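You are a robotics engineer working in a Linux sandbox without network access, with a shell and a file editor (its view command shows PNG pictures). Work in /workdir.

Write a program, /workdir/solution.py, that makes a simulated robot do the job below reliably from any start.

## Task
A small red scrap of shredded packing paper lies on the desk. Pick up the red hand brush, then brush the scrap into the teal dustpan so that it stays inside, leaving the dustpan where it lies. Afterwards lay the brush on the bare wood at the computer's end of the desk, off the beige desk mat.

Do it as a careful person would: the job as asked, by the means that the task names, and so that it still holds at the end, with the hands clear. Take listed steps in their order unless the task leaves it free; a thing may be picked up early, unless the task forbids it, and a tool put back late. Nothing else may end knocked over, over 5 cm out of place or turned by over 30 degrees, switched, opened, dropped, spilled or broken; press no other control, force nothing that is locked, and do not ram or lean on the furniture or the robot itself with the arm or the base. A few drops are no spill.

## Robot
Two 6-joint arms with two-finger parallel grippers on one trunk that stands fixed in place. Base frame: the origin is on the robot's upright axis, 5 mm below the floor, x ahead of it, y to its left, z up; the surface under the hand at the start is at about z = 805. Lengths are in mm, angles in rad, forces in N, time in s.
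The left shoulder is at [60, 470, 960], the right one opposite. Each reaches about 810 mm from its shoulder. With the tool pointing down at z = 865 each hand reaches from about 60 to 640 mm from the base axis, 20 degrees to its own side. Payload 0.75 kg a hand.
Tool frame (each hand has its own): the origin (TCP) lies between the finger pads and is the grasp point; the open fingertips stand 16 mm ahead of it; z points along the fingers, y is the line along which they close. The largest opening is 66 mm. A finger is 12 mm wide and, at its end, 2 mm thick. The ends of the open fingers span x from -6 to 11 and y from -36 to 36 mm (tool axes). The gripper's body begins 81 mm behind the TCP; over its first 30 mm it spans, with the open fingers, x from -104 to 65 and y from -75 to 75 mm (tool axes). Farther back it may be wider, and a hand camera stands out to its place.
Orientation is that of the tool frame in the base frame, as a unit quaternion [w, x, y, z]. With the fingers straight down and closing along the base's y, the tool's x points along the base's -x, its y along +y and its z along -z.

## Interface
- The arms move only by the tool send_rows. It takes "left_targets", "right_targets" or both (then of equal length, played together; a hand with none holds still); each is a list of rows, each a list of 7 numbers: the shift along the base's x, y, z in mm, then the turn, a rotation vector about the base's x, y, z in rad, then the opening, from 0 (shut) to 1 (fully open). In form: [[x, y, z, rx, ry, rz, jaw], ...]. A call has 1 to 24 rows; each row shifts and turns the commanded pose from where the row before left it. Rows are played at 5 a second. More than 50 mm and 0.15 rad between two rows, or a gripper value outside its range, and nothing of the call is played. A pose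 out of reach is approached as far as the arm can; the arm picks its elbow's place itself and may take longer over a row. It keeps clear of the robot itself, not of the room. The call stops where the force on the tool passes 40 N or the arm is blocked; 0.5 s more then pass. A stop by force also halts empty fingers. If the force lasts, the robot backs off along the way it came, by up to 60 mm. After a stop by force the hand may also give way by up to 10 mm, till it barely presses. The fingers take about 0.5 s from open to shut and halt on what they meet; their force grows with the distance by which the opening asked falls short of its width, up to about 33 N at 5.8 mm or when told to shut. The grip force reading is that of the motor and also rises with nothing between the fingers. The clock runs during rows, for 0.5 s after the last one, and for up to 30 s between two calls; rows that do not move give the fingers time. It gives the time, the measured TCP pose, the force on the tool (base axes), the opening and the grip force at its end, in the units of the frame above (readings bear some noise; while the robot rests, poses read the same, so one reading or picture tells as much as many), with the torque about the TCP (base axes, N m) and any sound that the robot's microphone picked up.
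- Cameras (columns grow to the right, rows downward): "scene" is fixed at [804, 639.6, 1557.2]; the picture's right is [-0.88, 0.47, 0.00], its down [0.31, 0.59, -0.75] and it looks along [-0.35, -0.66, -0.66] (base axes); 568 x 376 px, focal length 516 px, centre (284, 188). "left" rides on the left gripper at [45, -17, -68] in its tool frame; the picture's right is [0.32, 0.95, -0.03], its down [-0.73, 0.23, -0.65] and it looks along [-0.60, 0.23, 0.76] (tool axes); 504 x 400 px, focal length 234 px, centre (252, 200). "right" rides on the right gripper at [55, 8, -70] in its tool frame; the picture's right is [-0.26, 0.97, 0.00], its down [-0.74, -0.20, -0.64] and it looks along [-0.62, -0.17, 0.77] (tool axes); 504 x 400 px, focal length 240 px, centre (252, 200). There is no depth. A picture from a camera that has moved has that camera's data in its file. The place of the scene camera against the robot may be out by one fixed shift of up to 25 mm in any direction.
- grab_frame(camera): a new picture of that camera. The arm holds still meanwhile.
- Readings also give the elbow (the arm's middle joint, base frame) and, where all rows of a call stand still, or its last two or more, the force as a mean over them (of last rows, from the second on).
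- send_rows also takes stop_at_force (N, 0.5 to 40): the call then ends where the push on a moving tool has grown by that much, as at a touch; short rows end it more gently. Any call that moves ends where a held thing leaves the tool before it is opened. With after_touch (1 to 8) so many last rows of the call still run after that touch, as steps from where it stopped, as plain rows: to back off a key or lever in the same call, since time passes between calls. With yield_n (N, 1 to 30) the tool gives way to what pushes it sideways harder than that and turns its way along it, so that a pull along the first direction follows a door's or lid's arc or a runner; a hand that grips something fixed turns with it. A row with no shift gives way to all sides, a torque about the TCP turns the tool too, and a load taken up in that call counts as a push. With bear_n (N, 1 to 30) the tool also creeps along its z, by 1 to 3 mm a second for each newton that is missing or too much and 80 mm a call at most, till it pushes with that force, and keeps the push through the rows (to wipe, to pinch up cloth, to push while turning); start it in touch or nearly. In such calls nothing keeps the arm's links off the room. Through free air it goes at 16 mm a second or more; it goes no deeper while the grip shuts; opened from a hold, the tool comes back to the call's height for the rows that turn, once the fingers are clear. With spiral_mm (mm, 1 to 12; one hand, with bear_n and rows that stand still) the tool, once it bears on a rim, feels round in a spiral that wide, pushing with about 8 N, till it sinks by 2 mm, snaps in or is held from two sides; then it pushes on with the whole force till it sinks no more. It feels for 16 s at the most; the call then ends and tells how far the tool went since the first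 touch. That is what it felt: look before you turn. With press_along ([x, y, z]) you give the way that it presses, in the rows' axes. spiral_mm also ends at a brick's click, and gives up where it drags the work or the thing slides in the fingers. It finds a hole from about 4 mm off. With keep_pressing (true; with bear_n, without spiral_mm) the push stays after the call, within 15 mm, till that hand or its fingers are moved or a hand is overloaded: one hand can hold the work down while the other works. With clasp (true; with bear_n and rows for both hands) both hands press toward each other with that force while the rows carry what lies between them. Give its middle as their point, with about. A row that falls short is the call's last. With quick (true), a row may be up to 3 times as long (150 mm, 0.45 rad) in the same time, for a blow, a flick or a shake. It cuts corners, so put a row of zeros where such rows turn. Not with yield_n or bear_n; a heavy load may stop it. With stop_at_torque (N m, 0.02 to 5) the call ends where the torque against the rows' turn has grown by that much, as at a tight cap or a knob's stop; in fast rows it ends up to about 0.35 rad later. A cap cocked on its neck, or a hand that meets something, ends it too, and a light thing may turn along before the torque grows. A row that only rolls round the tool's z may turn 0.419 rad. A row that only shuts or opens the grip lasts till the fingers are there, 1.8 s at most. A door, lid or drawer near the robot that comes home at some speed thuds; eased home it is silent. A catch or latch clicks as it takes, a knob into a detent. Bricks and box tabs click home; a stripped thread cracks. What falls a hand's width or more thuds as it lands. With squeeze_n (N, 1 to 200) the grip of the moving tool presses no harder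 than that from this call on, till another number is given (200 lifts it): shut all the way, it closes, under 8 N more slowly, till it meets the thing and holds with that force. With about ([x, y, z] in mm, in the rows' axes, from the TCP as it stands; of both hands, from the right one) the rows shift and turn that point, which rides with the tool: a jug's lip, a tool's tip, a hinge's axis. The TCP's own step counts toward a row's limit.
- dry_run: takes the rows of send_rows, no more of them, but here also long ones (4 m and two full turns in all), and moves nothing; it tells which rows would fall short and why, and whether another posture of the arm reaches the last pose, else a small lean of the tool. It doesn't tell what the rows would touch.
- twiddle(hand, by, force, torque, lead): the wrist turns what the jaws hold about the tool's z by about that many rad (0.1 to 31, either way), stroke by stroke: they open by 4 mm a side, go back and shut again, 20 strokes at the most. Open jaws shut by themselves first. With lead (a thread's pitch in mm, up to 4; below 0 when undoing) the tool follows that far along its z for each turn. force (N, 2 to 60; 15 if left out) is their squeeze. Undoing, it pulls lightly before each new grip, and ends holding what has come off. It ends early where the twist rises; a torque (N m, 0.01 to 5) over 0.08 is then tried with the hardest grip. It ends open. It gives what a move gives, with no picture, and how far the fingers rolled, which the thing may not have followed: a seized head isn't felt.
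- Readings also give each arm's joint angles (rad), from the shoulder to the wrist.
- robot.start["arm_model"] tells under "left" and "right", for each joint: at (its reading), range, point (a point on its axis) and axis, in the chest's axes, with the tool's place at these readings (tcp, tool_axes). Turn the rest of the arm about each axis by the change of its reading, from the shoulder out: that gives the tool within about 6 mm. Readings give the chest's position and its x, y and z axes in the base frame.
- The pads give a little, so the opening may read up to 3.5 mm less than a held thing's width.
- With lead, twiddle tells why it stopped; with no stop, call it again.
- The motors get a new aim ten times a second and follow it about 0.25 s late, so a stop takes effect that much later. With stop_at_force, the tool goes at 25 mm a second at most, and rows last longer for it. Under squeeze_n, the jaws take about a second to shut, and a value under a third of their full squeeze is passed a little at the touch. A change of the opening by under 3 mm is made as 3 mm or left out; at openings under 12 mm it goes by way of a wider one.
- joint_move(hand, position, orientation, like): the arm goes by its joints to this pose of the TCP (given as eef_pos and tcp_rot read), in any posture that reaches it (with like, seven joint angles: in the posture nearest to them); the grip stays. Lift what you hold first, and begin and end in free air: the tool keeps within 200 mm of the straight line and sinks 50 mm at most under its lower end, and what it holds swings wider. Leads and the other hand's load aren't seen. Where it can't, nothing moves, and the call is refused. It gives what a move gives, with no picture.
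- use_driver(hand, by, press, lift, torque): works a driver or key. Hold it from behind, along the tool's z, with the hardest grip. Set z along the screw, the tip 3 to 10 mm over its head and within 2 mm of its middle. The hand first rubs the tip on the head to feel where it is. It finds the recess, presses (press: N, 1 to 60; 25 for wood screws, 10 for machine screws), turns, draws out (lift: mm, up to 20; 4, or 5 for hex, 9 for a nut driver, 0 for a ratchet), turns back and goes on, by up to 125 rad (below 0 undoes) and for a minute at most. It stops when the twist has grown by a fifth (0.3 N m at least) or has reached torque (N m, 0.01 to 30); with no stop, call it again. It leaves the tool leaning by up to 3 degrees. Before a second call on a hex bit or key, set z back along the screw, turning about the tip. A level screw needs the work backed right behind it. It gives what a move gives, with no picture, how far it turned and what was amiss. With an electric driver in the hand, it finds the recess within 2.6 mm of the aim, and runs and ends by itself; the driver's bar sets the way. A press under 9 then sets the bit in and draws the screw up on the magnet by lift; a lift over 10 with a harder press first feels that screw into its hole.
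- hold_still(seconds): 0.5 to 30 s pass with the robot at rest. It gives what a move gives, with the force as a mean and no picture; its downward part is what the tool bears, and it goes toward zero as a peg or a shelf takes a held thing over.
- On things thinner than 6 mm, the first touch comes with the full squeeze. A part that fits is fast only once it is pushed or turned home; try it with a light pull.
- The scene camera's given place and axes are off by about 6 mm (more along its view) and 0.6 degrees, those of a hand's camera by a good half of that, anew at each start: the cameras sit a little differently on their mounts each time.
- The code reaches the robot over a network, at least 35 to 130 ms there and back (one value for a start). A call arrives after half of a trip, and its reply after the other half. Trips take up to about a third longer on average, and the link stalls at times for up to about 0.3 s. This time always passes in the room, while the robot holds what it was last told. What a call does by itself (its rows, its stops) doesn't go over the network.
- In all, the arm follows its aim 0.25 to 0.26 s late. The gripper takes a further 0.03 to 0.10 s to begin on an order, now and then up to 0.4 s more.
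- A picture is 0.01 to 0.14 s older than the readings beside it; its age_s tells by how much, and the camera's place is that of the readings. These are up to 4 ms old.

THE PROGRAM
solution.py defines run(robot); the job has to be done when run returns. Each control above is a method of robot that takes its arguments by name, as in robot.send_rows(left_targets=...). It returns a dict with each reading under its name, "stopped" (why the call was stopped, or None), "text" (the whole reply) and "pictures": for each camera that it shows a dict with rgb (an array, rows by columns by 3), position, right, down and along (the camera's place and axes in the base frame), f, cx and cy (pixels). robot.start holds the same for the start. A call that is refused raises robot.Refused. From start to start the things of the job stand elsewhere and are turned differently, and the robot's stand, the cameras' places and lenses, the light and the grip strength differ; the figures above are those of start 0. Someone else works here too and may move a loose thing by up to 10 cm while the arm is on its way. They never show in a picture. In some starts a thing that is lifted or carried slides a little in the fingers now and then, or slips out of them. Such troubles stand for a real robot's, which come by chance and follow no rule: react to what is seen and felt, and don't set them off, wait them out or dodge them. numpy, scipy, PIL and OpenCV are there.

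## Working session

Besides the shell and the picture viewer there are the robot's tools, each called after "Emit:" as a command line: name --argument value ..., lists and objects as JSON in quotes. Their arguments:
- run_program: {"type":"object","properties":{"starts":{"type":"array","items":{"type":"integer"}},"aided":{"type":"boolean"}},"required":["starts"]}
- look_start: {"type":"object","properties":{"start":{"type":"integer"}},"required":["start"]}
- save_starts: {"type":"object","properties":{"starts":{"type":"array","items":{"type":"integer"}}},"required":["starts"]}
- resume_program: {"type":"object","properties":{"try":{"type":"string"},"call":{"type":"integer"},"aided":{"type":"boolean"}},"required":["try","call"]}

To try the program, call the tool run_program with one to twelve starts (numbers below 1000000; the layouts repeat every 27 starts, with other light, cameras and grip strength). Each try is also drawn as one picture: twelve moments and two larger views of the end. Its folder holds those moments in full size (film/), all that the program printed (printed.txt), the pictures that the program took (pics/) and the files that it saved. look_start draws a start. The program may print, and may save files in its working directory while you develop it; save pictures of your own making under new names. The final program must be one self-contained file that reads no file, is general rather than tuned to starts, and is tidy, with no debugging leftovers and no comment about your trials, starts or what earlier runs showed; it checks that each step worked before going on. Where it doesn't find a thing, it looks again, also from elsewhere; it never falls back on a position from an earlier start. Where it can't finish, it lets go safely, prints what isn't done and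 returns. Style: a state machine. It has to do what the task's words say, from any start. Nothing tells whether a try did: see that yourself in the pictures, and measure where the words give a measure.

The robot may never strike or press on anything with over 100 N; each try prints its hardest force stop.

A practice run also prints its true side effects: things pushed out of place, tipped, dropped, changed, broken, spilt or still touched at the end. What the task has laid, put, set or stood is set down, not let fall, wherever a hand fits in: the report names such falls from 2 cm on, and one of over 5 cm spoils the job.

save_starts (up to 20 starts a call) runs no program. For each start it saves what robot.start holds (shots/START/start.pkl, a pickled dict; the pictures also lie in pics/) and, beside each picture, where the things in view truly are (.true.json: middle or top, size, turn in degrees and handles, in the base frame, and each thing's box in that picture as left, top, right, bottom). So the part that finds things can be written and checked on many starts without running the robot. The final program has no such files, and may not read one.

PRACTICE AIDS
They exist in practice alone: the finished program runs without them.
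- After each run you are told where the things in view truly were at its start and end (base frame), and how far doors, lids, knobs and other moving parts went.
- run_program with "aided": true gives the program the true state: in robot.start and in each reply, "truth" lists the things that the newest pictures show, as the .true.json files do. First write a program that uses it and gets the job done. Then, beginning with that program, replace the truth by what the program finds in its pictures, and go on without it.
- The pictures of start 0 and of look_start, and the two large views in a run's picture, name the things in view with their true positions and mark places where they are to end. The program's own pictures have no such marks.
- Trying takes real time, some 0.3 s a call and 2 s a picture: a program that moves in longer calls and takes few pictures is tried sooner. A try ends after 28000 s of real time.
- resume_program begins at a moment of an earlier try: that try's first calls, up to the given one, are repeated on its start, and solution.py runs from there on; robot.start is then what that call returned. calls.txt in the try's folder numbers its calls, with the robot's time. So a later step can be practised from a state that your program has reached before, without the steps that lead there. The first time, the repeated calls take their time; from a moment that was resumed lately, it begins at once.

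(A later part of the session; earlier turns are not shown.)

```bash
cd /workdir; cat src/20_view.py src/30_world.py
```

```text
# ---------------------------------------------------------------- pictures

def loft(sections, chamfer):
    """The corners of a convex part, from its sections (x, half width, bottom, top)."""
    flat = 1 - chamfer
    ring = {(a * y, b * z) for y, z in ((1, flat), (flat, 1)) for a in (-1, 1) for b in (-1, 1)}
    return np.array([[x, y * half, (low + high + z * (high - low)) / 2]
                     for x, half, low, high in sections for y, z in sorted(ring)], float)


# The dustpan's origin is the middle of its lip, and x leads into it.
# The brush's origin, its tip, is the front edge of its bristles, and x leads ahead.
SHAPES = {
    "pan": [("teal", loft([(3, 122, 0, 2), (161, 122, 0, 47), (215, 122, 0, 48)], 0)),
            ("teal", loft([(206, 12, 32, 52), (333, 10, 44, 62), (341, 3, 52, 54)], 0.55)),
            ("dark", loft([(0, 121, 1, 1.5), (45, 121, 6, 7)], 0))],
    "brush": [("red", loft([(2, 13, 46, 59), (-35, 17, 45, 60), (-156, 17.5, 46, 58)], 0.3)),
              ("red", loft([(-133, 11.5, 48, 68), (-265, 10, 55, 78), (-278, 5, 63, 71)], 0.5))],
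}
TUFTS = [("straw", loft([(6, 22, 0, 48), (-156, 22, 0, 48)], 0))]


class View:
    """A picture of a hand's camera, split into the colours that matter."""

    def __init__(self, hand, picture, arms):
        self.hand = hand
        self.joints = {name: arm.joints for name, arm in arms.items()}
        axes = np.array([picture["right"], picture["down"], picture["along"]]).T
        self.mount = np.linalg.inv(arms[hand].measured) @ frame(Rotation.from_matrix(axes).as_matrix(), picture["position"])
        self.focal = picture["f"]
        self.centre = np.array([picture["cx"], picture["cy"]]) - 0.5
        rgb = cv2.GaussianBlur(np.asarray(picture["rgb"], np.float32), (0, 0), 0.7)
        value = rgb.max(2)
        grey = (value < 0.45 * np.percentile(value, 85)) & (np.ptp(rgb, axis=2) < 0.25 * value)
        if grey.sum() > 2000:
            cast = rgb[grey].mean(0)
            rgb *= cast.mean() / cast
        self.rgb = rgb
        self.white = np.percentile(rgb.max(2), 85)
        logs = np.log(rgb + 8)
        self.red, self.yellow = logs[..., 0] - logs[..., 1], logs[..., 1] - logs[..., 2]
        self.masks = {
            "teal": (self.red < -0.16) & (self.yellow > -0.1 + 0.2 * self.red),
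            "red": self.red - 0.5 * np.maximum(self.yellow, 0) > 0.36,
            "dark": (rgb.max(2) < 0.52 * self.white) & (np.abs(self.red) < 0.16),
        }
        self.outlines = {colour: self.outline(mask) for colour, mask in self.masks.items()}
        self.things, self.specks = set(), []    # that it has been found to show

    def project(self, points):
        """The pixels of points in the camera's frame."""
        return self.centre + self.focal * points[..., :2] / np.maximum(points[..., 2:], 10)

    def on_plane(self, camera, pixels, height):
        """Where the rays through pixels meet a level plane."""
        flat = (np.asarray(pixels, float) - self.centre) / self.focal
        rays = flat @ camera[:3, :2].T + camera[:3, 2]
        return camera[:2, 3] + rays[..., :2] * (height - camera[2, 3]) / np.minimum(rays[..., 2:], -0.05)

    @staticmethod
    def sample(image, pixels):
        pixels = pixels.astype(np.float32)
        return cv2.remap(image.astype(np.float32), pixels[..., 0], pixels[..., 1], cv2.INTER_LINEAR)

    def outline(self, mask):
        """Points and outward normals where a mask borders on something bright."""
        contours = cv2.findContours(mask.astype(np.uint8), cv2.RETR_LIST, cv2.CHAIN_APPROX_NONE)[0]
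        kept = [contour[::2, 0] for contour in contours if len(contour) > 50]
        if not kept:
            return np.zeros((0, 2)), np.zeros((0, 2))
        points = np.vstack(kept)
        slope = np.stack(np.gradient(cv2.GaussianBlur(mask.astype(np.float32), (0, 0), 1.5))[::-1], -1)
        normals = -slope[points[:, 1], points[:, 0]]
        normals /= length(normals)[:, None] + 1e-6
        offsets = np.linspace(-2, 3, 11)
        profile = self.sample(self.rgb, points[:, None] + offsets[:, None] * normals[:, None])
        inner, outer = profile[:, :1], profile[:, -1:]
        contrast = ((outer - inner) ** 2).sum(2)
        share = np.clip(((profile - inner) * (outer - inner)).sum(2) / (contrast + 1), 0, 1)
        points = points + normals * (3.25 - 0.5 * share.sum(1))[:, None]
        clear = (outer.max((1, 2)) > 0.52 * self.white) & (contrast[:, 0] > (0.2 * self.white) ** 2)
        return points[clear], normals[clear]

    def silhouette(self, shape, pose):
        image = np.zeros(self.red.shape, np.uint8)
        for _, corners in shape:
            cv2.fillConvexPoly(image, cv2.convexHull(self.project(apply(pose, corners)).round().astype(np.int32)), 1)
        return image

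    def hide(self, shape, pose, colours):
        """Forget the outlines of these colours where a shape stands before them."""
        zone = cv2.dilate(self.silhouette(shape, pose), np.ones((15, 15), np.uint8))
        for colour in colours:
            points, normals = self.outlines[colour]
            kept = self.sample(zone, points[None])[0] == 0 if len(points) else []
            self.outlines[colour] = points[kept], normals[kept]

    def match(self, shape, colour, pose):
        """Pair each outline point with the nearest edge of a shape that faces the same way.

        Gives the distances to those edges, their parts across the edges, and how those
        parts change with a step of the shape.
        """
        points, normals = self.outlines[colour]
        hulls = [corners[cv2.convexHull(self.project(apply(pose, corners)).astype(np.float32),
                                        returnPoints=False)[:, 0]]
                 for part_colour, corners in shape if part_colour == colour]
        starts = apply(pose, np.vstack(hulls))
        ends = apply(pose, np.vstack([np.roll(hull, -1, 0) for hull in hulls]))
        edges = self.project(ends) - self.project(starts)
        outward = edges[:, ::-1] * [1, -1] / (length(edges)[:, None] + 1e-6)
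        offset = points[:, None] - self.project(starts)
        along = np.clip((offset * edges).sum(2) / (length(edges) ** 2 + 1e-6), 0, 1)
        distance = length(offset - along[..., None] * edges) + 1e3 * (normals @ outward.T < 0.8)
        each, nearest = np.arange(len(points)), distance.argmin(1)
        starts, ends, outward = starts[nearest], ends[nearest], outward[nearest]
        share = along[each, nearest, None]
        share = share * starts[:, 2:] / (share * starts[:, 2:] + (1 - share) * ends[:, 2:])
        spots = starts + share * (ends - starts)
        depth = np.maximum(spots[:, 2:], 10)
        pull = (np.c_[outward, -(outward * spots[:, :2] / depth).sum(1)] * self.focal / depth) @ pose[:3, :3]
        slope = np.c_[pull, np.cross(apply(np.linalg.inv(pose), spots), pull)]
        return distance[each, nearest], (offset[each, nearest] * outward).sum(1), slope

    def fit(self, shape, pose, spread):
        """Fit a shape to the outlines, from a pose in the camera's frame with that covariance."""
        step, stiffness = np.zeros(6), np.linalg.inv(spread)
        colour = shape[0][0]
        for gate in (45, 35, 25, 18, 12, 8, 6, 4, 3, 3):
            information, force = np.zeros((6, 6)), -stiffness @ step
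            for each in {part[0] for part in shape} if gate <= 6 else [colour]:
                distance, error, slope = self.match(shape, each, pose @ nudge(step))
                weight = np.maximum(1 - (distance / gate) ** 2, 0) ** 2 / max(2.0, gate / 3) ** 2
                information += slope.T * weight @ slope
                force += slope.T * weight @ error
            step = step + np.linalg.solve(information + stiffness, force)
        pose = pose @ nudge(step)
        hits = (self.match(shape, colour, pose)[0] < 2).sum()
        zone = cv2.dilate(self.silhouette(shape, pose), np.ones((25, 25), np.uint8))
        nearby = self.sample(zone, self.outlines[colour][0][None]).sum() if hits else 1
        hull = cv2.convexHull(self.project(apply(pose, np.vstack([part[1] for part in shape]))).astype(np.float32))
        return Fit(step, information, hits, hits / max(nearby, 1), 2.2 * hits / cv2.arcLength(hull, True),
                   np.sqrt(step @ stiffness @ step))


@dataclass
class Fit:
    step: np.ndarray
    information: np.ndarray
    hits: int           # outline points that lie on the shape
    agreement: float    # their share of the outline points round about
    coverage: float     # the share of the shape's outline that they cover
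    surprise: float     # the step, in standard deviations

    @property
    def good(self):
        return self.hits >= 30 and self.agreement > 0.6 and self.surprise < 7


# ---------------------------------------------------------------- what is known

def pan_floor(local):
    """The height of the dustpan's ramp and floor at points of its own frame."""
    depth, across = local[..., 0], local[..., 1]
    return np.where(depth < 45, depth * 0.17, 5.0) * ((depth > 0) & (depth < 215) & (np.abs(across) < 122))


def crosses_lip(before, after):
    return (before[..., 0] < 4) & (after[..., 0] > 4) & (np.abs(after[..., 1]) < 122)


def pan_room(local, height):
    """How far points are from the dustpan's walls and handle, or how deep in them. Height above them counts double."""
    depth, across, height = (np.asarray(part, np.float32) for part in (local[..., 0], np.abs(local[..., 1]), height))
    room = np.inf
    for first, last, inner, outer, top in ((0, 215, 119, 123, np.clip(0.29 * depth + 1, 2, 48)),
                                           (196, 215, 0, 123, 48), (206, 342, 0, 12, 62)):
        beside = np.sqrt((depth - np.clip(depth, first, last)) ** 2 + (across - np.clip(across, inner, outer)) ** 2)
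        room = np.minimum(room, np.where((beside < 5) & (height < top), height - top, np.maximum(beside, 2 * (height - top))))
    return room


@dataclass
class Edge:
    """A straight border of the bare wood."""

    inward: np.ndarray
    offset: float

    def room(self, points):
        return points[..., :2] @ self.inward - self.offset

    def opposite(self, distance):
        return Edge(-self.inward, -self.offset - distance)


@dataclass
class WoodMap:
    """How much like bare wood the desk looks round a place, in cells of 2 mm."""

    middle: np.ndarray
    wood: np.ndarray

    def edge(self, heading, nearest, farthest, span):
        """The clearest border that faces one way at some distance from the middle, after the length of it that is seen."""
        inward, along = direction([heading, heading + 90])
        offsets = np.arange(-farthest - 8, -nearest + 8, 1.0)
        points = offsets[:, None, None] * inward + np.arange(*span, 3.0)[:, None] * along
        strip = ndimage.correlate1d(View.sample(self.wood, points / 2 + len(self.wood) // 2), np.ones(7) / 7, axis=0)
        support = 3 * np.nansum(strip[8:] - strip[:-8], 1)
        return support.max(), Edge(inward, self.middle @ inward + offsets[4 + support.argmax()])


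@dataclass
class Scrap:
    place: np.ndarray
    half: np.ndarray    # from its middle to one end
    contrast: float = 0.0
    lens: np.ndarray = None     # from where it was seen

    @property
    def plain(self):
        """Whether it was seen whole and beyond doubt."""
        return length(self.half) > 9 and self.contrast > 0.23

    def extent(self, way):
        return np.abs(way @ self.half) + 2.5


class World:
    """A Kalman filter over the errors of arms and cameras and the places of things."""

    SPREADS = {
        "left": [0.02, 0.012, 0.012, 0.04, 0.04, 0.03], "left camera": [3.5] * 3 + [0.006] * 3,
        "right": [0.02, 0.012, 0.012, 0.04, 0.04, 0.03], "right camera": [3.5] * 3 + [0.006] * 3,
        "shake": [0.7] * 3 + [0.002] * 3,       # of a single picture
        "desk": [12],                           # height
        "pan": [30, 30, 10],                    # x, y, heading
        "brush": [30, 30, 10, 1.5],             # x, y, heading, height over the desk
        "grip": [4, 1.5, 3, 1.0, 2.0],          # the TCP in the brush's frame, its skew and lean
        "rise": [3],                            # of the held brush's tip over the desk
    }
    WOOD_WIDTH = 435    # from the mat to the end of the desk
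    WOOD_DEPTH = 509    # from the desk's front edge to the leg of the shelf
    OVERHANG = 35       # of the shelf

    def __init__(self, arms):
        self.arms = arms
        ends = np.cumsum([len(spread) for spread in self.SPREADS.values()])
        self.index = {name: slice(end - len(spread), end) for (name, spread), end in zip(self.SPREADS.items(), ends)}
        self.state, self.covariance = np.zeros(ends[-1]), np.zeros((ends[-1], ends[-1]))
        for name in self.SPREADS:
            self.reset(name, 0)
        self.reset("desk", 802)
        self.known = set()
        self.held = False
        self.front = self.mat = self.back = self.end = self.box = self.flank = None

    def __getitem__(self, name):
        return self.state[self.index[name]]

    def reset(self, name, value):
        block = self.index[name]
        self.state[block] = value
        self.covariance[block] = self.covariance[:, block] = 0
        self.loosen(name, self.SPREADS[name])

    def loosen(self, name, spread):
        self.covariance[self.index[name], self.index[name]] += np.diag(np.square(spread))

    @property
    def desk(self):
        return self["desk"][0]

    def tool(self, hand, joints):
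        return self.arms[hand].forward(joints + self[hand])

    def camera(self, view):
        tool = self.tool(view.hand, view.joints[view.hand])
        return tool @ view.mount @ nudge(self[view.hand + " camera"] + self["shake"])

    def in_pan(self, points):
        x, y, heading = self["pan"]
        (cosine, sine), ahead, left = direction(heading), points[..., 0] - x, points[..., 1] - y
        return np.stack([cosine * ahead + sine * left, cosine * left - sine * ahead], -1)

    def from_pan(self, local):
        x, y, heading = self["pan"]
        return np.asarray(local) @ direction([heading, heading + 90]) + [x, y]

    def lip(self):
        return self.from_pan([[0, -122], [0, 122]])

    def wood_room(self, points):
        return np.min([edge.room(points) for edge in (self.front, self.mat, self.back, self.end)], 0)

    def box_room(self, points):
        """How far points are from the box at the back and the shelf's leg. On the box's other side the wood goes on."""
        before, beside, back = self.box.room(points) - 3, self.flank.room(points), self.back.room(points)
        room = np.where(np.minimum(before, beside) > 0, np.hypot(before, beside), np.maximum(before, beside))
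        return np.min([room, back + 70, np.maximum(back, self.mat.room(points) - 90)], 0)

    def floor(self, points):
        return np.maximum(pan_floor(self.in_pan(points)), 3.0 * (self.mat.room(points) < 0))

    def plate_room(self, points):
        """How far points, given with their heights over the desk, are from the plate that carries the arms."""
        return np.maximum(points[..., 0] - 180, points[..., 2] + self.desk - 836)

    def skew(self):
        return attitude(self["grip"][3], 0, self["grip"][4])

    def held_brush(self, joints):
        """The pose of the brush that hinges in the left hand with its tip on the desk."""
        tool = self.tool("left", joints)
        axes, lever = tool[:3, :3] @ DOWN, self.skew() @ self["grip"][:3]
        up = axes[2]
        cosine, sine = up[0] * lever[0] + up[2] * lever[2], up[0] * lever[2] - up[2] * lever[0]
        height = tool[2, 3] - self.desk - self["rise"][0] - up[1] * lever[1]
        swing = np.arctan2(sine, cosine) - np.arccos(np.clip(height / np.hypot(sine, cosine), -1, 1))
        rotation = axes @ attitude(0, np.degrees(swing)) @ self.skew()
        return frame(rotation, tool[:3, 3] - rotation @ self["grip"][:3])

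    def pose(self, thing, view=None):
        if thing == "brush" and self.held:
            return self.held_brush(view.joints["left"] if view else self.arms["left"].joints)
        x, y, heading, *height = self[thing]
        return frame(attitude(heading), [x, y, self.desk + sum(height)])

    def relative(self, thing, view):
        return np.linalg.inv(self.camera(view)) @ self.pose(thing, view)

    def measure(self, thing, view):
        """Fit a thing near its expected place. Gives the fit and the estimate that would follow."""
        pose = self.relative(thing, view)
        back = np.linalg.inv(pose)
        slope = np.zeros((6, len(self.state)))
        for k in range(len(self.state)):
            self.state[k] += 1e-4
            slope[:, k] = difference(back @ self.relative(thing, view), np.eye(4)) / 1e-4
            self.state[k] -= 1e-4
        wobble = [0.5, 0.5, 0.5, 0.02, 0.006, 0.004] if thing == "brush" else [0.5] * 3 + [0.002] * 3
        spread = slope @ self.covariance @ slope.T + np.diag(np.square(wobble))
        fit = view.fit(SHAPES[thing], pose, spread)
        gain = self.covariance @ slope.T @ np.linalg.inv(spread)
        learnt = spread - np.linalg.inv(np.linalg.inv(spread) + fit.information)
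        return fit, (self.state + gain @ fit.step, self.covariance - gain @ learnt @ gain.T)

    def guesses(self, thing, view):
        """Places on the desk at which a thing would best cover the patches of its colour."""
        shape, camera = SHAPES[thing], self.camera(view)
        mask, back = view.masks[shape[0][0]], np.linalg.inv(camera)
        worth = np.where(mask, 1.0, np.where(view.masks["dark"], -0.05, -0.7)).astype(np.float32)
        middle = np.vstack([part[1] for part in shape[:2]]).mean(0) * [0.6 if thing == "pan" else 0.8, 0, 0.8]
        _, _, stats, centres = cv2.connectedComponentsWithStats(mask.astype(np.uint8))
        places = view.on_plane(camera, centres, self.desk + middle[2])
        patches = [k for k in np.argsort(-stats[:, 4]) if k and stats[k, 4] > 200 and 200 < length(places[k]) < 850]
        ranked = []
        for k in patches[:2]:
            for heading in range(-180, 180, 15):
                rotation, tries = attitude(heading), []
                for shift in [(x, y, 0) for x in (-70, -35, 0, 35, 70) for y in ((-50, 0, 50) if thing == "pan" else (0,))]:
                    x, y = places[k] - (rotation @ (middle + shift))[:2]
                    cover = view.silhouette(shape, back @ frame(rotation, [x, y, self.desk]))
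                    tries.append((float(np.vdot(worth, cover)), x, y, heading))
                ranked.append(max(tries))
        return [guess[1:] for guess in sorted(ranked, reverse=True)[:6] if guess[0] > 0]

    def search(self, thing, view):
        """Look for a thing all over a picture. Gives the best sure fit, if any, and its estimate."""
        before, block, found = (self.state, self.covariance), self.index[thing], []
        last, guesses = self[thing][:3], self.guesses(thing, view)
        if guesses and thing in self.known:
            guesses += [last + [*70 * direction(way), 0] for way in range(0, 360, 60)] + [last]
        for guess in guesses:
            self.state, self.covariance = before[0].copy(), before[1].copy()
            self.reset(thing, guess if thing == "pan" else [*guess, 1.5])
            self[thing][:3] = self.measure(thing, view)[1][0][block][:3]
            fit, after = self.measure(thing, view)
            move = after[0][block][:3] - last
            near = thing in self.known and length(move[:2]) < 130 and abs(wrap(move[2])) < 35
            pinned = fit.hits >= 55 and np.diag(after[1])[block].max() < 5 ** 2
            if fit.good and fit.agreement > 0.85 and (fit.coverage > 0.4 or near and pinned):
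                found.append((fit, after))
        self.state, self.covariance = before
        return max(found, key=lambda entry: entry[0].hits, default=(None, None))

    def regain_grip(self, view):
        """Look for the held brush as if it had slid in the fingers. Gives the sure fit, if any, and its estimate."""
        before = self.covariance.copy()
        self.loosen("grip", [10, 1.5, 5, 2, 8])
        fit, after = self.measure("brush", view)
        self.covariance = before
        return (fit, after) if fit.good and fit.agreement > 0.85 and fit.hits > 80 else (None, None)

    def learn(self, view):
        """Take in a picture, and note in it what it shows."""
        self.reset("shake", 0)
        for hand in self.arms:
            self.loosen(hand, [0.0005] * 6)
        if self.held:
            self.reset("rise", self.floor(self.pose("brush", view)[:2, 3]))
            self.loosen("grip", [0.7, 0.1, 0.4, 0.1, 0.3])
        for thing in ("brush", "pan"):
            if thing == "pan" and "brush" in self.known:
                view.hide(SHAPES["brush"] + TUFTS, self.relative("brush", view), ("teal", "dark"))
            fit, after = self.measure(thing, view) if thing in self.known else (None, None)
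            good = fit is not None and fit.good
            if not (good and fit.agreement > 0.9 and fit.surprise < 4.5):
                rival, elsewhere = self.regain_grip(view) if thing == "brush" and self.held else self.search(thing, view)
                if rival and (not good or rival.hits > 1.1 * fit.hits or rival.surprise < fit.surprise - 3):
                    good, after = True, elsewhere
            if good:
                self.state, self.covariance = after
                view.things.add(thing)
        self.known |= view.things
        if self.box:
            if "pan" in view.things and self.find_box([view]):
                view.things.add("box")
            view.specks = self.specks(view)

    def wood_seen(self, view, places):
        """How much like bare wood places of the desk look in a picture, and which of them it shows."""
        back = np.linalg.inv(self.camera(view))
        hidden = np.any([*view.masks.values(), view.silhouette(SHAPES["pan"], self.relative("pan", view)),
                         view.silhouette(TUFTS, self.relative("brush", view))], 0)
        hidden = ndimage.binary_opening(hidden, np.ones((4, 4)))

        def at(image, points):
            spots = apply(back, np.concatenate([points, np.full(points.shape[:-1] + (1,), self.desk)], -1))
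            return view.sample(image, view.project(spots)) * (spots[..., 2] > 50)

        ring = self.from_pan(direction(np.arange(0, 360, 2.0)) * [[[150]], [[170]], [[190]]] + [105, 0])
        warmth, hue = view.red + view.yellow, view.red - view.yellow
        usable = (at(~hidden, ring) > 0.99) & (at(warmth, ring) > 0.2)
        if usable.sum() < 20:
            return np.zeros((3, *places.shape[:-1]))
        wood = np.clip((warmth / np.median(at(warmth, ring)[usable]) - 0.55) / 0.25, 0, 1)
        wood *= np.clip(2 - np.abs(hue - np.median(at(hue, ring)[usable])) / 0.07, 0, 1)
        return at(wood * ~hidden, places), at(~hidden, places), at(view.masks["dark"], places)

    def wood_map(self, views, middle, radius, dark_weight):
        """Dark patches may be a finger or may lie beyond the wood, so they have a weight of their own."""
        ticks = np.arange(-radius, radius + 1, 2.0)
        wood, shown, dark = np.sum([self.wood_seen(view, middle + np.stack(np.meshgrid(ticks, ticks), -1)) for view in views], 0)
        shown += dark_weight * dark
        return WoodMap(middle, np.where(shown > 0.1, np.minimum(1.5 * wood / np.maximum(shown, 0.1), 1), np.nan))

    def map_desk(self, views):
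        """Find the borders of the bare wood from the desk's front edge and the mat's edge."""
        self.reset("shake", 0)
        wood = self.wood_map(views, self.from_pan([105, 0]), 450, 0.15)
        corners = [(wood.edge(heading, 100, 420, (-120, 330)), wood.edge(heading - 90, 120, 420, (-250, 250)))
                   for heading in np.arange(-15, 15.1, 0.5)]
        front, mat = max(corners, key=lambda corner: corner[0][0] + corner[1][0])
        if front[0] < 90 or mat[0] < 70:
            return False
        self.front, self.mat = front[1], mat[1]
        self.back, self.end = self.front.opposite(self.WOOD_DEPTH), self.mat.opposite(self.WOOD_WIDTH)
        return True

    def find_box(self, views):
        """Find the foot of the box at the back, or follow it from where it was last seen."""
        last, shift, turn = (self.box, 20, 7) if self.box else (self.back, 60, 20)
        middle = np.linalg.solve([self.mat.inward, last.inward], [self.mat.offset + self.WOOD_WIDTH / 2, last.offset])
        wood = self.wood_map(views, middle, 200, 0)
        support, edge = max((wood.edge(bearing(last.inward) + skew, -shift, shift, (-110, 110))
                             for skew in np.arange(-turn, turn + 0.1, 0.5)), key=lambda entry: entry[0])
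        if support < 80:
            return False
        self.box = edge
        support, flank = wood.edge(bearing(edge.inward) + 90, -160, -40, edge.room(middle) + [4, 22])
        self.flank = flank if support > 13 else self.flank or Edge(flank.inward, 1000)
        return True

    def specks(self, view):
        """The specks of a picture that are redder than all around them, have a scrap's shape and lie on the desk."""
        camera = self.camera(view)
        redness = cv2.GaussianBlur(view.red - 0.5 * np.maximum(view.yellow, 0), (0, 0), 0.9)
        dark_red = redness - 0.3 * cv2.GaussianBlur(np.log(view.rgb[..., 1] + 8), (0, 0), 0.9)
        excess = cv2.morphologyEx(dark_red, cv2.MORPH_TOPHAT, cv2.getStructuringElement(cv2.MORPH_ELLIPSE, (13, 13)))
        labels, _ = ndimage.label(excess > 0.11, np.ones((3, 3)))
        barred = cv2.dilate(view.silhouette(SHAPES["brush"], self.relative("brush", view)), np.ones((5, 5), np.uint8))
        barred = np.pad(barred[4:-4, 4:-4], 4, constant_values=1)
        grey = view.masks["dark"] | (view.red + view.yellow < 0.1) & ~view.masks["teal"]
        found = []
        for label in np.flatnonzero(np.bincount(labels.ravel()) >= 14)[1:]:
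            speck = labels == label
            pixels = np.argwhere(speck & (excess > 0.35 * excess[speck].max()))[:, ::-1]
            height = self.desk + 2 + self.floor(view.on_plane(camera, pixels.mean(0), self.desk + 3))
            points = view.on_plane(camera, pixels, height)
            place = points.mean(0)
            on_desk = min(self.front.room(place) - 4, self.box_room(place) + 3, self.mat.room(place) + 120,
                          self.end.room(place) + 10) > 0
            if not on_desk or len(pixels) < 8 or barred[speck].mean() > 0.15:
                continue
            variances, axes = np.linalg.eigh(np.cov(points.T))
            width, size = np.sqrt(12 * np.abs(variances))
            distance = cv2.distanceTransform((~speck).astype(np.uint8), cv2.DIST_L2, 3)
            ring = (distance > 2) & (distance < 5)
            stand_out = np.mean([image[speck].max() - np.percentile(image[ring], 90) for image in (redness, dark_red)])
            contrast = stand_out / (0.8 - min(np.median(redness[ring]), 0.1))
            # The ramp is the only grey ground; elsewhere a speck in grey is a slit in one of the hands.
            on_ramp = (np.abs(self.in_pan(place) - [22, 0]) < [32, 125]).all()
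            if max(14, 1.6 * width) < size < 36 and contrast > 0.2 and (on_ramp or grey[ring].mean() < 0.6):
                found.append(Scrap(place, axes[:, 1] * size / 2, contrast, camera[:3, 3]))
        return found
```

```bash
cd /workdir; cat dev/spy.py; cat dev/log.sh; cat dev/e28.py; cat dev/e33.py
```

```text
"wraps the program for development: logs replies, prints comparisons with the truth"
import pickle,time,traceback,os,signal
import numpy as np
def plain(o):
    if type(o).__name__ in('Edge','Scrap','Stroke'): return {'__c':type(o).__name__,**{k:plain(v) for k,v in vars(o).items()}}
    if isinstance(o,(list,tuple)): return type(o)(plain(k) for k in o)
    if isinstance(o,(np.ndarray,set)): return o.copy()
    return o
def unplain(G,o):
    if isinstance(o,dict) and '__c' in o:
        r=object.__new__(G[o['__c']]);r.__dict__.update({k:unplain(G,v) for k,v in o.items() if k!='__c'});return r
    if isinstance(o,(list,tuple)): return type(o)(unplain(G,k) for k in o)
    return o
def parts(job): return dict(job=job,world=job.world,planner=job.planner,**job.arms)
def snap(job): return {n:{k:plain(v) for k,v in vars(o).items() if k not in('robot','arms','left','world','planner','views','recent','index')} for n,o in parts(job).items()}
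def restore(G,run,key,robot=None):
    "the Job of an earlier run at the start of a state (call number, state name)"
    L=pickle.load(open(f'/workdir/runs/{run}/log.pkl','rb'));S=pickle.load(open(f'/workdir/runs/{run}/snap.pkl','rb'))[key]
    class F: start=L[0]
    job=G['Job'](F)
    for n,o in parts(job).items(): o.__dict__.update({k:unplain(G,v) for k,v in S[n].items()})
    job.robot=robot
    for a in job.arms.values(): a.robot=robot
    return job
def wrap(G):
    real=G['run'];Job=G['Job'];World=G['World'];Planner=G['Planner']
    L=[];T={};out=[];J={};SN={}
    i=lambda v:' '.join('%d'%round(float(k)) for k in np.ravel(v))
    def say(*a): out.append(' '.join(map(str,a)))
    def note(o):
        tr=o.get('truth') or []
        if isinstance(tr,dict): tr=tr['things']
        for t in tr: T[t['name']+('_top' if 'top' in t else '')]=t
        if 't' in o: J['t']=o['t']
    class R:
        def __init__(s,r): s.r=r;s.start=r.start;s.Refused=r.Refused;L.append(dict(r.start));note(r.start)
        def __getattr__(s,n):
            f=getattr(s.r,n)
            def g(**k):
                signal.alarm(0)
                if time.time()-J['t0']>2400 or len(L)>420: raise SystemError('watchdog: too long')
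                o=f(**k);signal.alarm(240);d={a:b for a,b in o.items() if a!='pictures'};d['call']=(n,k)
                if n=='grab_frame': d['cam']=k['camera'];d['pic']=dict(o['pictures'][k['camera']])
                L.append(d);note(o)
                if o.get('stopped'): say('   STOP',len(L)-1,o['stopped'][:150])
                return o
            return g
    def tpan():
        P=T['dustpan'];return np.r_[P['centre'][:2]+171.5*G['direction'](P['yaw']),P['yaw']+180]
    def rel(p):
        x,y,h=tpan();return (np.array(p[:2])-[x,y])@G['direction']([h,h+90]).T
    def status(job):
        w=job.world;s=''
        if 'dustpan' in T and 'paper shred' in T:
            J.setdefault('p0',np.r_[T['dustpan']['centre'][:2],T['dustpan']['yaw']]);S=T['paper shred']
            s+=' TRUE S[%s a%d t%d] dpan[%s]'%(i(rel(S['centre'])),(S['yaw']-tpan()[2])%180,S['tilt'],i(G['wrap'](np.r_[T['dustpan']['centre'][:2],T['dustpan']['yaw']]-J['p0'])))
            if 'hand brush' in T and 'brush' in w.known and 'pan' in w.known:
                B=T['hand brush'];P=w.pose('brush');c=G['apply'](P,[-138,0,39])
                s+=' berr[%s z%d y%.1f]'%(i(w.in_pan(c)-rel(B['centre'])),round(c[2]-w.desk-B['centre'][2]+T['standing desk right end_top']['top'][2]),G['wrap'](G['bearing'](P[:,0])-w['pan'][2]-B['yaw']+tpan()[2]))
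            if 'keycap box' in T and w.box and w.box_room(w.from_pan([0,-100]))<90: b=T['keycap box'];s+=' gap %d/%d'%(w.box_room(w.from_pan([0,-100])),(tpan()[:2]-100*G['direction'](tpan()[2]+90)-b['centre'][:2])@G['direction'](b['yaw']-90)-b['size'][1]/2)
        return s
    def state(n):
        f=getattr(Job,n)
        def g(job):
            J['job']=job;SN[len(L)-1,n]=snap(job);say('%s @%d t%d'%(n.upper(),len(L)-1,J.get('t',0)))
            try: r=f(job)
            except G['Trouble'] as e: say('   TROUBLE',e,status(job));raise
            w=job.world
            if n in('find_scrap','peek','uncover','survey','inspect','recover'): say('   ->',('S[%s]'%i(w.in_pan(job.sighting().place)) if w.mat and job.sighting() else 'S?'),status(job),('grip['+i(w['grip'])+'] w%.1f'%job.left.width if w.held else ''))
            return r
        g.__name__=n;setattr(Job,n,g)
    names=list(Job.__dict__);
    for n in names[names.index('survey'):]:
        if callable(Job.__dict__[n]) and n not in('after_trouble','decide'): state(n)
    m=World.measure;srch=World.search;ln=World.learn
    def learn(w,v,*a):
        pre={t:m(w,t,v)[0] for t in sorted(w.known)};J['s']=[];r=ln(w,v,*a)
        say('    pic',len(L)-1,v.hand[0],''.join(sorted(x[0].replace('b',x[-1].replace('h','b')) for x in v.things)),*['%s(%d %.2f %.1f)'%(t[:2],f.hits,f.agreement,f.surprise) for t,f in pre.items()],*J['s'],*(['sc[%s L%d c%.2f d%d]'%(i(w.in_pan(c.place)),2*G['length'](c.half),c.contrast,G['length'](w.camera(v)[:3,3]-np.r_[c.place,w.desk])) for c in v.specks] if w.mat else []))
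        return r
    def search(w,t,v):
        r=srch(w,t,v)
        if r[0]: J['s'].append('found-%s(%d %.2f %.1f)'%(t[:2],r[0].hits,r[0].agreement,r[0].surprise))
        return r
    rg=World.regain_grip
    def regain(w,v):
        r=rg(w,v)
        if r[0]: J['s'].append('slid(%d %.2f %.1f)'%(r[0].hits,r[0].agreement,r[0].surprise))
        return r
    World.learn=learn;World.search=search;World.regain_grip=regain
    dr=Job.drag
    def drag(job,stances,speed=35):
        dr(job,stances,speed);w=job.world;P=w.held_brush(job.left.joints);g=stances[-1];h,l,p=G['Rotation'].from_matrix(P[:3,:3]).as_euler('ZXY',degrees=True)
        say('    drag',len(L)-1,'to',i([*w.in_pan(g),*g[2:]]),'err',i([*G['direction']([g[2],g[2]+90])@(P[:2,3]-g[:2]),h-g[2],p-g[3],l-g[4]]))
    Job.drag=drag
    rt=Planner.route
    def route(p,s):
        t=time.time();c,ch=rt(p,s);ST=G['STYLES']
        say('    plan %.1f %.1fs'%(c,time.time()-t),*['| phi%d/%d h%d p%d-%d r%.0f ->[%s]'%(k.slant,round(k.slant+k.start[2]-k.end[2]),k.start[2],k.start[3],k.end[3],k.risk,i(p.world.in_pan(k.target))) for k in ch[:1]],'+%d'%(len(ch)-1))
        return c,ch
    Planner.route=route
    def run(robot):
        def bark(*a): raise SystemError('watchdog: stuck')
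        J['t0']=time.time();signal.signal(signal.SIGALRM,bark);signal.alarm(240)
        try: real(R(robot))
        except BaseException: say(traceback.format_exc()[-700:])
        finally:
            signal.alarm(0);pickle.dump(L,open('log.pkl','wb'));pickle.dump(SN,open('snap.pkl','wb'));open('spy.txt','w').write('\n'.join(out)+'\n')
            print('strokes',sum(l.startswith('SWEEP') for l in out),'troubles',sum('TROUBLE' in l for l in out),'t',J.get('t'),'wall',int(time.time()-J['t0']),'cpu',int(time.process_time()));print(out[-1][:110])
    return run
grep -E '^   (->|TROUBLE|STOP| plan)|^UNCOVER|^PEEK|^LAY|^REGRIP|^TAKE' /workdir/runs/$1/spy.txt | sed 's/berr.*//; s/ dpan\[0 0 0\]//; s/^ *//; s/ TRUE S/T/; s/ [0-9.]*s |//' | head -${2:-40} | tr '\n' ' ' | sed 's/plan/\n plan/g' | cut -c1-210; echo
"true scrap, pan and brush tip after each left call: e28.py run first last"
from rl import *
L=pickle.load(open(f'../runs/{sys.argv[1]}/log.pkl','rb'));T={};i=lambda v:' '.join('%d'%round(float(k)) for k in np.ravel(v));p0=None
for n,d in enumerate(L):
    d.setdefault("call",("",{}))
    t=things(d);T.update(t)
    if 'dustpan' not in T: continue
    P=T['dustpan'];p=np.r_[P['centre'][:2],P['yaw']];p0=p if p0 is None else p0
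    if int(sys.argv[2])<=n<=int(sys.argv[3]) and 'left_targets' in d['call'][1]:
        o=p[:2]+171.5*direction(p[2]);R=direction([p[2]+180,p[2]+270]).T;s=T['paper shred'];B=T['hand brush'];w,x,y,z=d['left_tcp_rot'];lean=np.degrees(np.arcsin(Rotation.from_quat([x,y,z,w]).as_matrix()[2,1]))
        pit=np.degrees(np.arccos(min(1,np.cos(np.radians(B['tilt']))/np.cos(np.radians(lean)))));tip=B['centre']+attitude(B['yaw'],pit,lean)@[138,0,-39]
        print(n,'rows',len(d['call'][1]['left_targets']),'S',i([*(s['centre'][:2]-o)@R,(s['yaw']-p[2])%180,s['tilt']]),'' if 'paper shred' in t else 'old','pan',i([*(p[:2]-p0[:2])@R,wrap(p[2]-p0[2])]),'tip',i((tip[:2]-o)@R),'h/p/l',i([B['yaw'],pit,lean]))
"the lay-down path of a run: e33.py run call"
from rl import *
import spy
job=spy.restore(vars(sweep),sys.argv[1],(int(sys.argv[2]),'lay_down'));w,p=job.world,job.planner
rest=p.resting_place();path=p.transfer(job.stance(),np.r_[rest[:3],3,0],job.scrap)
print('pan',w['pan'])
for s in path: print(np.r_[w.in_pan(s),s[2:]].round(),'risk %.1f hand %.1f'%(p.risk(s[:2],s[2:]),p.hand_risks(s[:2],s[2:]).min()),p.hooks(s[:2],s[2:]),p.heel_room(s[:2],s[2:]).round())
```

```bash
cd /workdir; cat runs/056_start381/spy.txt | cut -c1-200
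```

```text
    pic 0 l b found-br(183 0.99 0.3)
    pic 0 r p br(0 0.00 0.0) found-pa(184 0.98 1.5)
SURVEY @0 t0
    pic 2 l bp br(254 0.97 1.7) pa(31 0.98 0.9)
    pic 4 r p br(0 0.00 0.0) pa(269 0.99 0.7)
    pic 6 r p br(0 0.00 0.0) pa(109 0.92 1.3)
    pic 8 l bp br(180 0.97 1.0) pa(173 0.99 1.4)
    pic 10 r bpx br(132 0.97 1.3) pa(135 0.97 0.8) sc[411 -65 L24 c1.04 d280]
   -> S[411 -65]  TRUE S[410 -62 a177 t0] dpan[0 0 0] berr[-2 -2 z0 y-0.7] gap 39/39 
PICK_UP @10 t12
    pic 12 l bp br(189 0.99 1.0) pa(189 0.99 1.0) sc[408 -65 L23 c0.39 d351]
TAKE_HANDLE @21 t26
    pic 23 l bp br(228 0.97 1.3) pa(137 0.99 1.1)
    drag 27 to 306 -241 -90 10 0 err -1 1 0 0 0
FIND_SCRAP @27 t33
    pic 28 r bpx br(113 1.00 1.5) pa(135 0.99 0.8) sc[411 -65 L24 c1.04 d280]
   -> S[411 -65]  TRUE S[410 -62 a177 t0] dpan[0 0 0] berr[-2 -3 z1 y-0.5] gap 41/39 grip[-258 0 66 0 1] w21.8
MAKE_ROOM @28 t33
    drag 31 to -16 -146 -12 6 0 err 3 6 0 -3 2
    pic 32 r bpx br(135 0.98 1.4) pa(231 0.89 1.5) found-pa(232 0.90 0.3)
    drag 33 to -27 -144 -12 6 0 err 0 8 1 -2 1
    pic 34 r bpx br(128 0.98 0.8) pa(235 0.90 0.6) found-pa(235 0.90 0.4)
    drag 35 to -38 -145 -12 6 0 err 0 1 0 -1 1
    pic 37 r bpx br(149 1.00 0.5) pa(192 0.86 1.4) found-pa(185 0.86 0.6)
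    drag 38 to -49 -145 -12 6 0 err -4 -11 -1 -2 1
    pic 40 r bpx br(148 0.99 1.0) pa(207 0.88 0.8) found-pa(200 0.88 0.7)
   STOP 41 stopped in row 2 (left hand): the force on the tool passed its limit at 40 N (the readings are from after the stop); the commanded pose is now the mea
   TROUBLE stopped in row 2 (left hand): the force on the tool passed its limit at 40 N (the readings are from after the stop); the commanded pose is now the measured one  TRUE S[410 -62 a177 t0] dpan
RECOVER @41 t59
   -> S?  TRUE S[410 -62 a177 t0] dpan[0 0 0] berr[-2 0 z-2 y-0.9] gap 56/54 grip[-261 -1 68 -1 0] w21.8
FIND_SCRAP @42 t60
    pic 44 r bpx br(57 0.97 0.8) pa(194 0.97 1.0) sc[409 -65 L24 c0.88 d310]
   -> S[409 -65]  TRUE S[410 -62 a177 t0] dpan[0 0 0] berr[-3 -1 z-1 y-0.4] gap 58/54 grip[-261 -1 65 0 0] w21.8
APPROACH @44 t62
    plan 26.3 13.1s | phi100/100 h-67 p4-4 r0 ->[255 -178] +4
    drag 48 to 424 -20 -68 4 0 err -8 6 0 3 -1
SWEEP @48 t96
    pic 50 r bpx br(98 0.99 1.7) pa(199 0.99 1.0) sc[404 -65 L15 c0.52 d325]
    pic 52 r bpx br(138 0.73 1.1) pa(239 0.98 0.9) sc[405 -64 L16 c0.88 d290]
    drag 54 to 424 -20 -68 4 -22 err -5 5 1 1 -1
    drag 55 to 260 -140 -68 4 -22 err 0 -4 0 1 -1
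    pic 56 r bpx br(111 0.90 1.0) pa(242 0.99 1.7)
WITHDRAW @56 t110
    drag 57 to 331 -150 -68 4 28 err -1 2 -1 2 0
FIND_SCRAP @57 t114
    pic 58 r bpx br(93 0.98 1.2) pa(258 1.00 0.9) sc[260 -151 L23 c1.14 d272]
   -> S[260 -151]  TRUE S[262 -149 a117 t0] dpan[0 0 0] berr[-3 -2 z0 y-0.6] gap 54/53 grip[-255 0 66 0 -1] w21.6
APPROACH @58 t114
    plan 29.6 5.6s | phi8/8 h-6 p12-12 r1 ->[-15 -178] +3
    drag 60 to 283 -149 -7 12 0 err 2 2 0 -1 2
SWEEP @60 t129
    pic 61 r bpx br(89 0.99 1.9) pa(284 0.98 1.5) sc[260 -150 L24 c1.03 d293]
    drag 63 to 283 -148 -7 12 0 err 3 4 0 0 1
    drag 64 to -8 -177 -7 12 0 err -1 2 0 -1 1
    pic 65 r bpx br(185 1.00 2.5) pa(116 0.78 0.6)
WITHDRAW @65 t136
    drag 66 to 52 -171 -7 12 0 err 2 1 0 0 0
FIND_SCRAP @66 t138
    pic 68 r bpx br(203 0.94 1.1) pa(110 0.78 0.6) sc[-13 -177 L24 c0.69 d414]
   -> S[-13 -177]  TRUE S[-11 -179 a88 t0] dpan[0 0 0] berr[-1 -1 z0 y-0.7] gap 53/53 grip[-257 0 67 -1 -1] w21.8
APPROACH @68 t139
    plan 30.3 2.8s | phi-22/-22 h-68 p12-12 r14 ->[-22 -45] +2
    drag 69 to -11 -208 -68 -1 0 err 2 -8 -1 0 -3
SWEEP @69 t149
    pic 71 r bpx br(117 0.98 3.9) pa(208 0.93 0.4) sc[-13 -178 L25 c0.53 d445]
    drag 73 to -11 -209 -68 12 0 err 8 -12 -1 -4 -3
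    drag 74 to -21 -55 -68 12 0 err 2 2 0 -2 0
    pic 75 r bp br(105 0.96 4.9) pa(204 0.96 1.2)
WITHDRAW @75 t156
    drag 76 to -19 -100 -68 12 0 err 3 -2 0 -2 -1
FIND_SCRAP @76 t158
    pic 78 r bp br(57 0.95 1.6) pa(196 0.95 1.2) sc[-32 -42 L23 c0.69 d385]
   -> S[-32 -42]  TRUE S[-31 -42 a116 t0] dpan[0 0 0] berr[-2 -2 z-1 y-0.9] gap 54/53 grip[-261 0 65 0 0] w21.8
APPROACH @78 t159
    plan 11.8 0.8s | phi-88/-88 h-70 p2-14 r7 ->[38 -8] +1
    drag 80 to -57 -34 -70 2 22 err 2 -6 -1 0 1
SWEEP @80 t166
    pic 81 r bp br(70 1.00 0.6) pa(275 0.98 1.3)
    drag 83 to -56 -34 -70 2 22 err 3 -4 -1 0 0
    drag 84 to 0 -6 -70 8 22 err -2 6 0 2 0
    pic 85 r bp br(90 0.91 1.2) pa(159 0.86 1.0) found-pa(151 0.85 0.6)
    drag 86 to 12 -3 -70 10 22 err -7 9 0 2 0
    pic 87 r bpx br(86 1.00 1.2) pa(149 0.74 4.1)
WITHDRAW @87 t176
    pic 89 r bpx br(143 0.99 2.6) pa(63 0.76 6.3)
    drag 90 to -5 -72 -70 24 22 err 7 -6 0 -1 -1
FIND_SCRAP @90 t183
    pic 92 r bpx br(188 0.95 3.3) pa(198 0.98 3.6)
    pic 94 r b br(182 0.99 2.2) pa(29 0.88 1.2) sc[-2 -37 L24 c0.56 d343]
   -> S[-2 -37]  TRUE S[-4 -33 a89 t0] dpan[-1 -1 1] berr[4 -3 z1 y-1.6] gap 52/55 grip[-263 -1 67 -1 0] w21.9
APPROACH @94 t186
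    plan 8.9 2.9s | phi-8/-8 h-62 p18-18 r2 ->[-15 -8] +1
    drag 95 to 10 -63 -62 18 0 err -4 4 1 1 0
SWEEP @95 t195
    pic 97 r bp br(144 0.95 4.8) pa(177 0.95 2.7) sc[-2 -34 L24 c0.61 d351]
    drag 98 to 10 -61 -62 18 0 err -1 0 0 1 0
    drag 99 to -13 -14 -62 18 0 err 4 3 1 -2 0
    pic 100 r bp br(183 0.99 2.6) pa(171 0.94 1.8) sc[-14 0 L19 c0.72 d344]
WITHDRAW @100 t200
    drag 101 to -1 -43 -62 18 0 err 1 3 0 0 0
FIND_SCRAP @101 t202
    pic 102 r bp br(162 0.98 1.2) pa(165 0.94 1.3) sc[-15 -1 L25 c0.77 d345]
   -> S[-15 -1]  TRUE S[-15 0 a61 t0] dpan[-1 -1 1] berr[1 -2 z-1 y-0.0] gap 54/55 grip[-267 0 65 -1 2] w21.8
APPROACH @102 t202
    plan 8.3 1.6s | phi-100/-100 h-64 p2-2 r7 ->[115 45] +0
    drag 104 to -58 5 -65 2 0 err -6 -7 0 0 0
SWEEP @104 t211
    pic 105 r bp br(146 0.98 1.5) pa(86 0.71 4.8) found-pa(104 0.94 0.3) sc[-23 31 L25 c0.62 d380]
FIND_SCRAP @105 t211
   -> S[-23 31]  TRUE S[-23 30 a168 t0] dpan[-1 4 2] berr[-4 -1 z-1 y-0.5] gap 58/58 grip[-267 0 65 -1 2] w21.8
APPROACH @105 t211
    plan 8.0 1.2s | phi-100/-100 h-63 p2-9 r6 ->[84 66] +0
    drag 106 to -62 39 -64 2 22 err -3 -4 -1 0 0
SWEEP @106 t216
    pic 107 r bp br(137 0.99 0.7) pa(109 0.95 0.5) sc[-19 31 L21 c0.50 d378]
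    drag 109 to -57 39 -64 2 22 err 1 -3 0 0 0
    drag 110 to -6 57 -64 4 22 err 0 -7 0 -2 0
    pic 111 r bpx br(124 0.96 1.9) pa(127 0.79 1.0) sc[15 71 L22 c0.50 d420]
    drag 112 to 4 60 -64 5 22 err 0 3 0 2 0
    pic 113 r bpx br(132 0.92 1.4) pa(131 0.83 0.4) sc[16 69 L24 c0.53 d420]
    drag 114 to 18 63 -64 5 22 err 2 3 0 1 0
    pic 115 r bpx br(113 0.96 1.5) pa(126 0.77 0.3)
    drag 116 to 35 69 -64 7 22 err -1 -1 0 1 0
    pic 117 r bpx br(104 0.97 1.4) pa(124 0.58 0.4)
    drag 118 to 69 82 -64 9 22 err 1 -3 -1 0 0
    pic 119 r bpx br(100 0.99 1.7) pa(116 0.41 0.4)
WITHDRAW @119 t231
    pic 121 r bpx br(35 0.88 0.5) pa(49 0.23 0.7) sc[16 70 L24 c0.72 d404]
FIND_SCRAP @121 t234
   -> S[16 70]  TRUE S[15 69 a176 t10] dpan[-1 4 2] berr[-3 1 z-1 y-1.6] gap 59/58 grip[-265 0 66 0 2] w21.8
APPROACH @121 t234
    plan 7.1 1.8s | phi88/88 h-26 p10-10 r2 ->[-15 8] +1
    drag 123 to 14 102 -27 10 -22 err 2 14 3 -1 1
SWEEP @123 t244
    pic 125 r bpx br(110 0.97 3.1) pa(43 0.25 6.1) found-pa(71 0.90 0.6)
FIND_SCRAP @125 t246
    pic 127 r bpx br(90 0.98 0.9) pa(95 0.36 0.4)
    pic 129 r bpx br(65 1.00 0.4) pa(153 0.61 0.9)
    pic 131 r bp br(78 0.92 0.9) pa(54 0.42 0.8)
    pic 133 r b br(111 0.85 1.3) pa(26 0.19 0.7) slid(111 0.85 2.1)
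    pic 134 l bpx br(68 0.63 2.6) pa(61 0.43 1.1) found-pa(60 0.90 0.9)
   -> S?  TRUE S[16 69 a176 t10] dpan[17 -5 8] berr[-4 -1 z1 y0.3] gap 52/50 grip[-266 0 67 -1 2] w21.8
PEEK @134 t260
   -> S?  TRUE S[16 69 a176 t10] dpan[17 -5 8] berr[-4 -1 z1 y0.3] gap 52/50 grip[-266 0 67 -1 2] w21.8
UNCOVER @134 t260
    drag 139 to 274 -80 -80 8 0 err -6 0 1 1 -1
    drag 140 to 330 -82 -102 5 0 err 1 -1 0 -1 -1
    pic 141 r px br(0 0.00 0.0) pa(80 0.83 2.1) found-pa(83 0.86 0.8) sc[15 70 L23 c0.76 d337]
   -> S[15 70]  TRUE S[15 68 a176 t10] dpan[17 -7 8] berr[-2 8 z2 y-0.4] gap 51/50 grip[-265 0 67 -1 2] w21.8
APPROACH @141 t286
    plan 11.6 2.8s | phi112/112 h-51 p2-2 r3 ->[-15 24] +1
    drag 145 to 21 111 -52 2 0 err 0 3 1 -2 1
SWEEP @145 t315
    pic 146 r bpx br(79 0.92 3.0) pa(79 0.59 1.8) found-pa(76 0.88 0.5)
    drag 148 to 21 111 -52 2 -22 err 4 14 2 -2 0
    drag 149 to -16 56 -52 2 -22 err 6 1 1 -3 0
    pic 150 r b br(47 0.98 1.5) pa(9 0.20 1.0)
WITHDRAW @150 t324
    drag 151 to 30 41 -52 8 28 err -4 7 -1 3 1
FIND_SCRAP @151 t328
    pic 153 r b br(34 0.76 0.8) pa(2 0.03 0.8)
    pic 155 r bpx br(50 0.98 1.9) pa(124 0.83 1.7)
    pic 157 r bpx br(84 1.00 0.9) pa(222 0.79 0.9)
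    pic 159 r bpx br(49 0.80 0.5) pa(167 0.75 3.5)
    pic 160 l px br(16 0.25 0.5) pa(39 0.36 1.8)
   -> S?  TRUE S[-9 45 a120 t0] dpan[16 -7 9] berr[0 2 z6 y0.0] gap 55/53 grip[-261 1 67 0 3] w21.8
PEEK @160 t339
   -> S?  TRUE S[-9 45 a120 t0] dpan[16 -7 9] berr[0 2 z6 y0.0] gap 55/53 grip[-261 1 67 0 3] w21.8
UNCOVER @160 t339
    drag 163 to 115 -209 -80 8 0 err -3 -2 0 0 -1
    drag 164 to 59 -224 -58 5 0 err 2 -3 0 0 0
    pic 166 r bpx br(73 0.95 0.9) pa(302 0.97 2.9) sc[-11 46 L23 c0.65 d365]
   -> S[-11 46]  TRUE S[-9 45 a120 t0] dpan[16 -7 9] berr[1 1 z3 y0.8] gap 52/53 grip[-261 1 68 -1 3] w21.8
APPROACH @166 t360
    plan 12.0 1.5s | phi-100/-100 h-63 p2-14 r10 ->[84 66] +0
    drag 169 to -41 57 -64 2 22 err 1 4 1 -2 0
SWEEP @169 t375
    pic 171 r bp br(105 0.98 4.4) pa(313 0.98 2.7) sc[-8 48 L25 c0.43 d352]
    drag 173 to -38 60 -64 2 22 err 4 -4 0 -4 0
    drag 174 to 0 68 -64 5 22 err 6 -6 0 -3 0
    pic 175 r bpx br(108 1.00 0.9) pa(56 0.51 0.8)
    drag 176 to 11 70 -64 6 22 err 1 -1 0 1 0
    pic 177 r bpx br(111 0.98 2.5) pa(59 0.40 0.4)
    drag 178 to 24 72 -64 7 22 err 1 0 0 0 0
    pic 179 r bpx br(90 0.97 1.6) pa(57 0.35 1.5) found-pa(58 0.91 2.2)
    drag 180 to 40 76 -64 9 22 err 1 -4 -1 -1 0
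    pic 181 r bpx br(60 0.88 0.7) pa(70 0.42 1.2)
    drag 182 to 76 82 -64 14 22 err 1 -2 0 -1 1
    pic 183 r bpx br(100 0.93 1.8) pa(57 0.29 0.8) sc[-9 49 L23 c0.47 d342]
WITHDRAW @183 t388
FIND_SCRAP @183 t388
   -> S[-9 49]  TRUE S[-6 50 a110 t0] dpan[16 -7 9] berr[-2 -2 z1 y0.2] gap 53/53 grip[-264 1 70 0 2] w21.8
APPROACH @183 t388
    plan 10.7 1.5s | phi-100/-100 h-64 p2-14 r8 ->[84 66] +0
    drag 186 to -37 61 -65 2 22 err -3 5 1 1 0
SWEEP @186 t404
    pic 188 r bp br(144 0.99 0.9) pa(37 0.26 2.0) found-pa(125 0.98 0.8)
FIND_SCRAP @188 t405
    pic 190 r bp br(125 1.00 1.1) pa(115 0.85 1.3)
    pic 193 r bp br(93 0.95 0.5) pa(114 0.64 2.4) found-pa(115 0.89 1.4)
    pic 195 r bp br(107 0.99 0.3) pa(158 0.95 1.2)
    pic 197 r bp br(101 0.94 0.9) pa(124 0.83 0.4)
    pic 198 l p br(58 0.51 4.5) pa(108 0.76 2.3)
   -> S?  TRUE S[3 54 a94 t10] dpan[60 -5 14] berr[-3 0 z-1 y-0.2] gap 19/19 grip[-265 1 71 0 2] w21.8
PEEK @198 t425
   -> S?  TRUE S[3 54 a94 t10] dpan[60 -5 14] berr[-3 0 z-1 y-0.2] gap 19/19 grip[-265 1 71 0 2] w21.8
UNCOVER @198 t425
    drag 202 to 172 -192 -80 8 0 err -4 1 1 3 -1
    drag 203 to 116 -203 -58 5 0 err -1 -1 0 1 0
    pic 204 r bpx br(110 0.93 1.4) pa(113 0.98 6.4) found-pa(113 0.98 0.3) sc[3 53 L27 c0.49 d413]
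   -> S[3 53]  TRUE S[2 53 a95 t10] dpan[56 -3 16] berr[-2 3 z3 y-0.6] gap 27/26 grip[-264 1 72 0 2] w21.8
APPROACH @204 t449
    plan 66.4 0.5s | phi-112/-88 h-49 p2-9 r48 ->[115 66] +0
LAY_DOWN @204 t449
    drag 207 to 94 -202 6 3 0 err 1 8 0 0 4
    pic 209 r bp br(254 0.94 5.0) pa(183 0.71 4.2) slid(261 0.97 4.5) found-pa(242 0.95 4.5) sc[5 54 L26 c0.56 d417]
    drag 210 to 101 -201 6 -2 0 err 1 12 1 -2 3
INSPECT @216 t475
    pic 217 l b br(217 0.89 0.8) pa(12 1.00 2.2) found-br(217 0.89 1.3)
    pic 219 l bpx br(211 0.98 0.9) pa(99 0.94 2.7)
    pic 221 r px br(0 0.00 0.0) pa(253 0.94 6.0) found-pa(253 0.94 2.3) sc[3 53 L26 c0.64 d362]
   -> S[3 53]  TRUE S[2 53 a95 t10] dpan[56 -3 16] berr[-5 -1 z0 y-0.2] gap 25/26 
```

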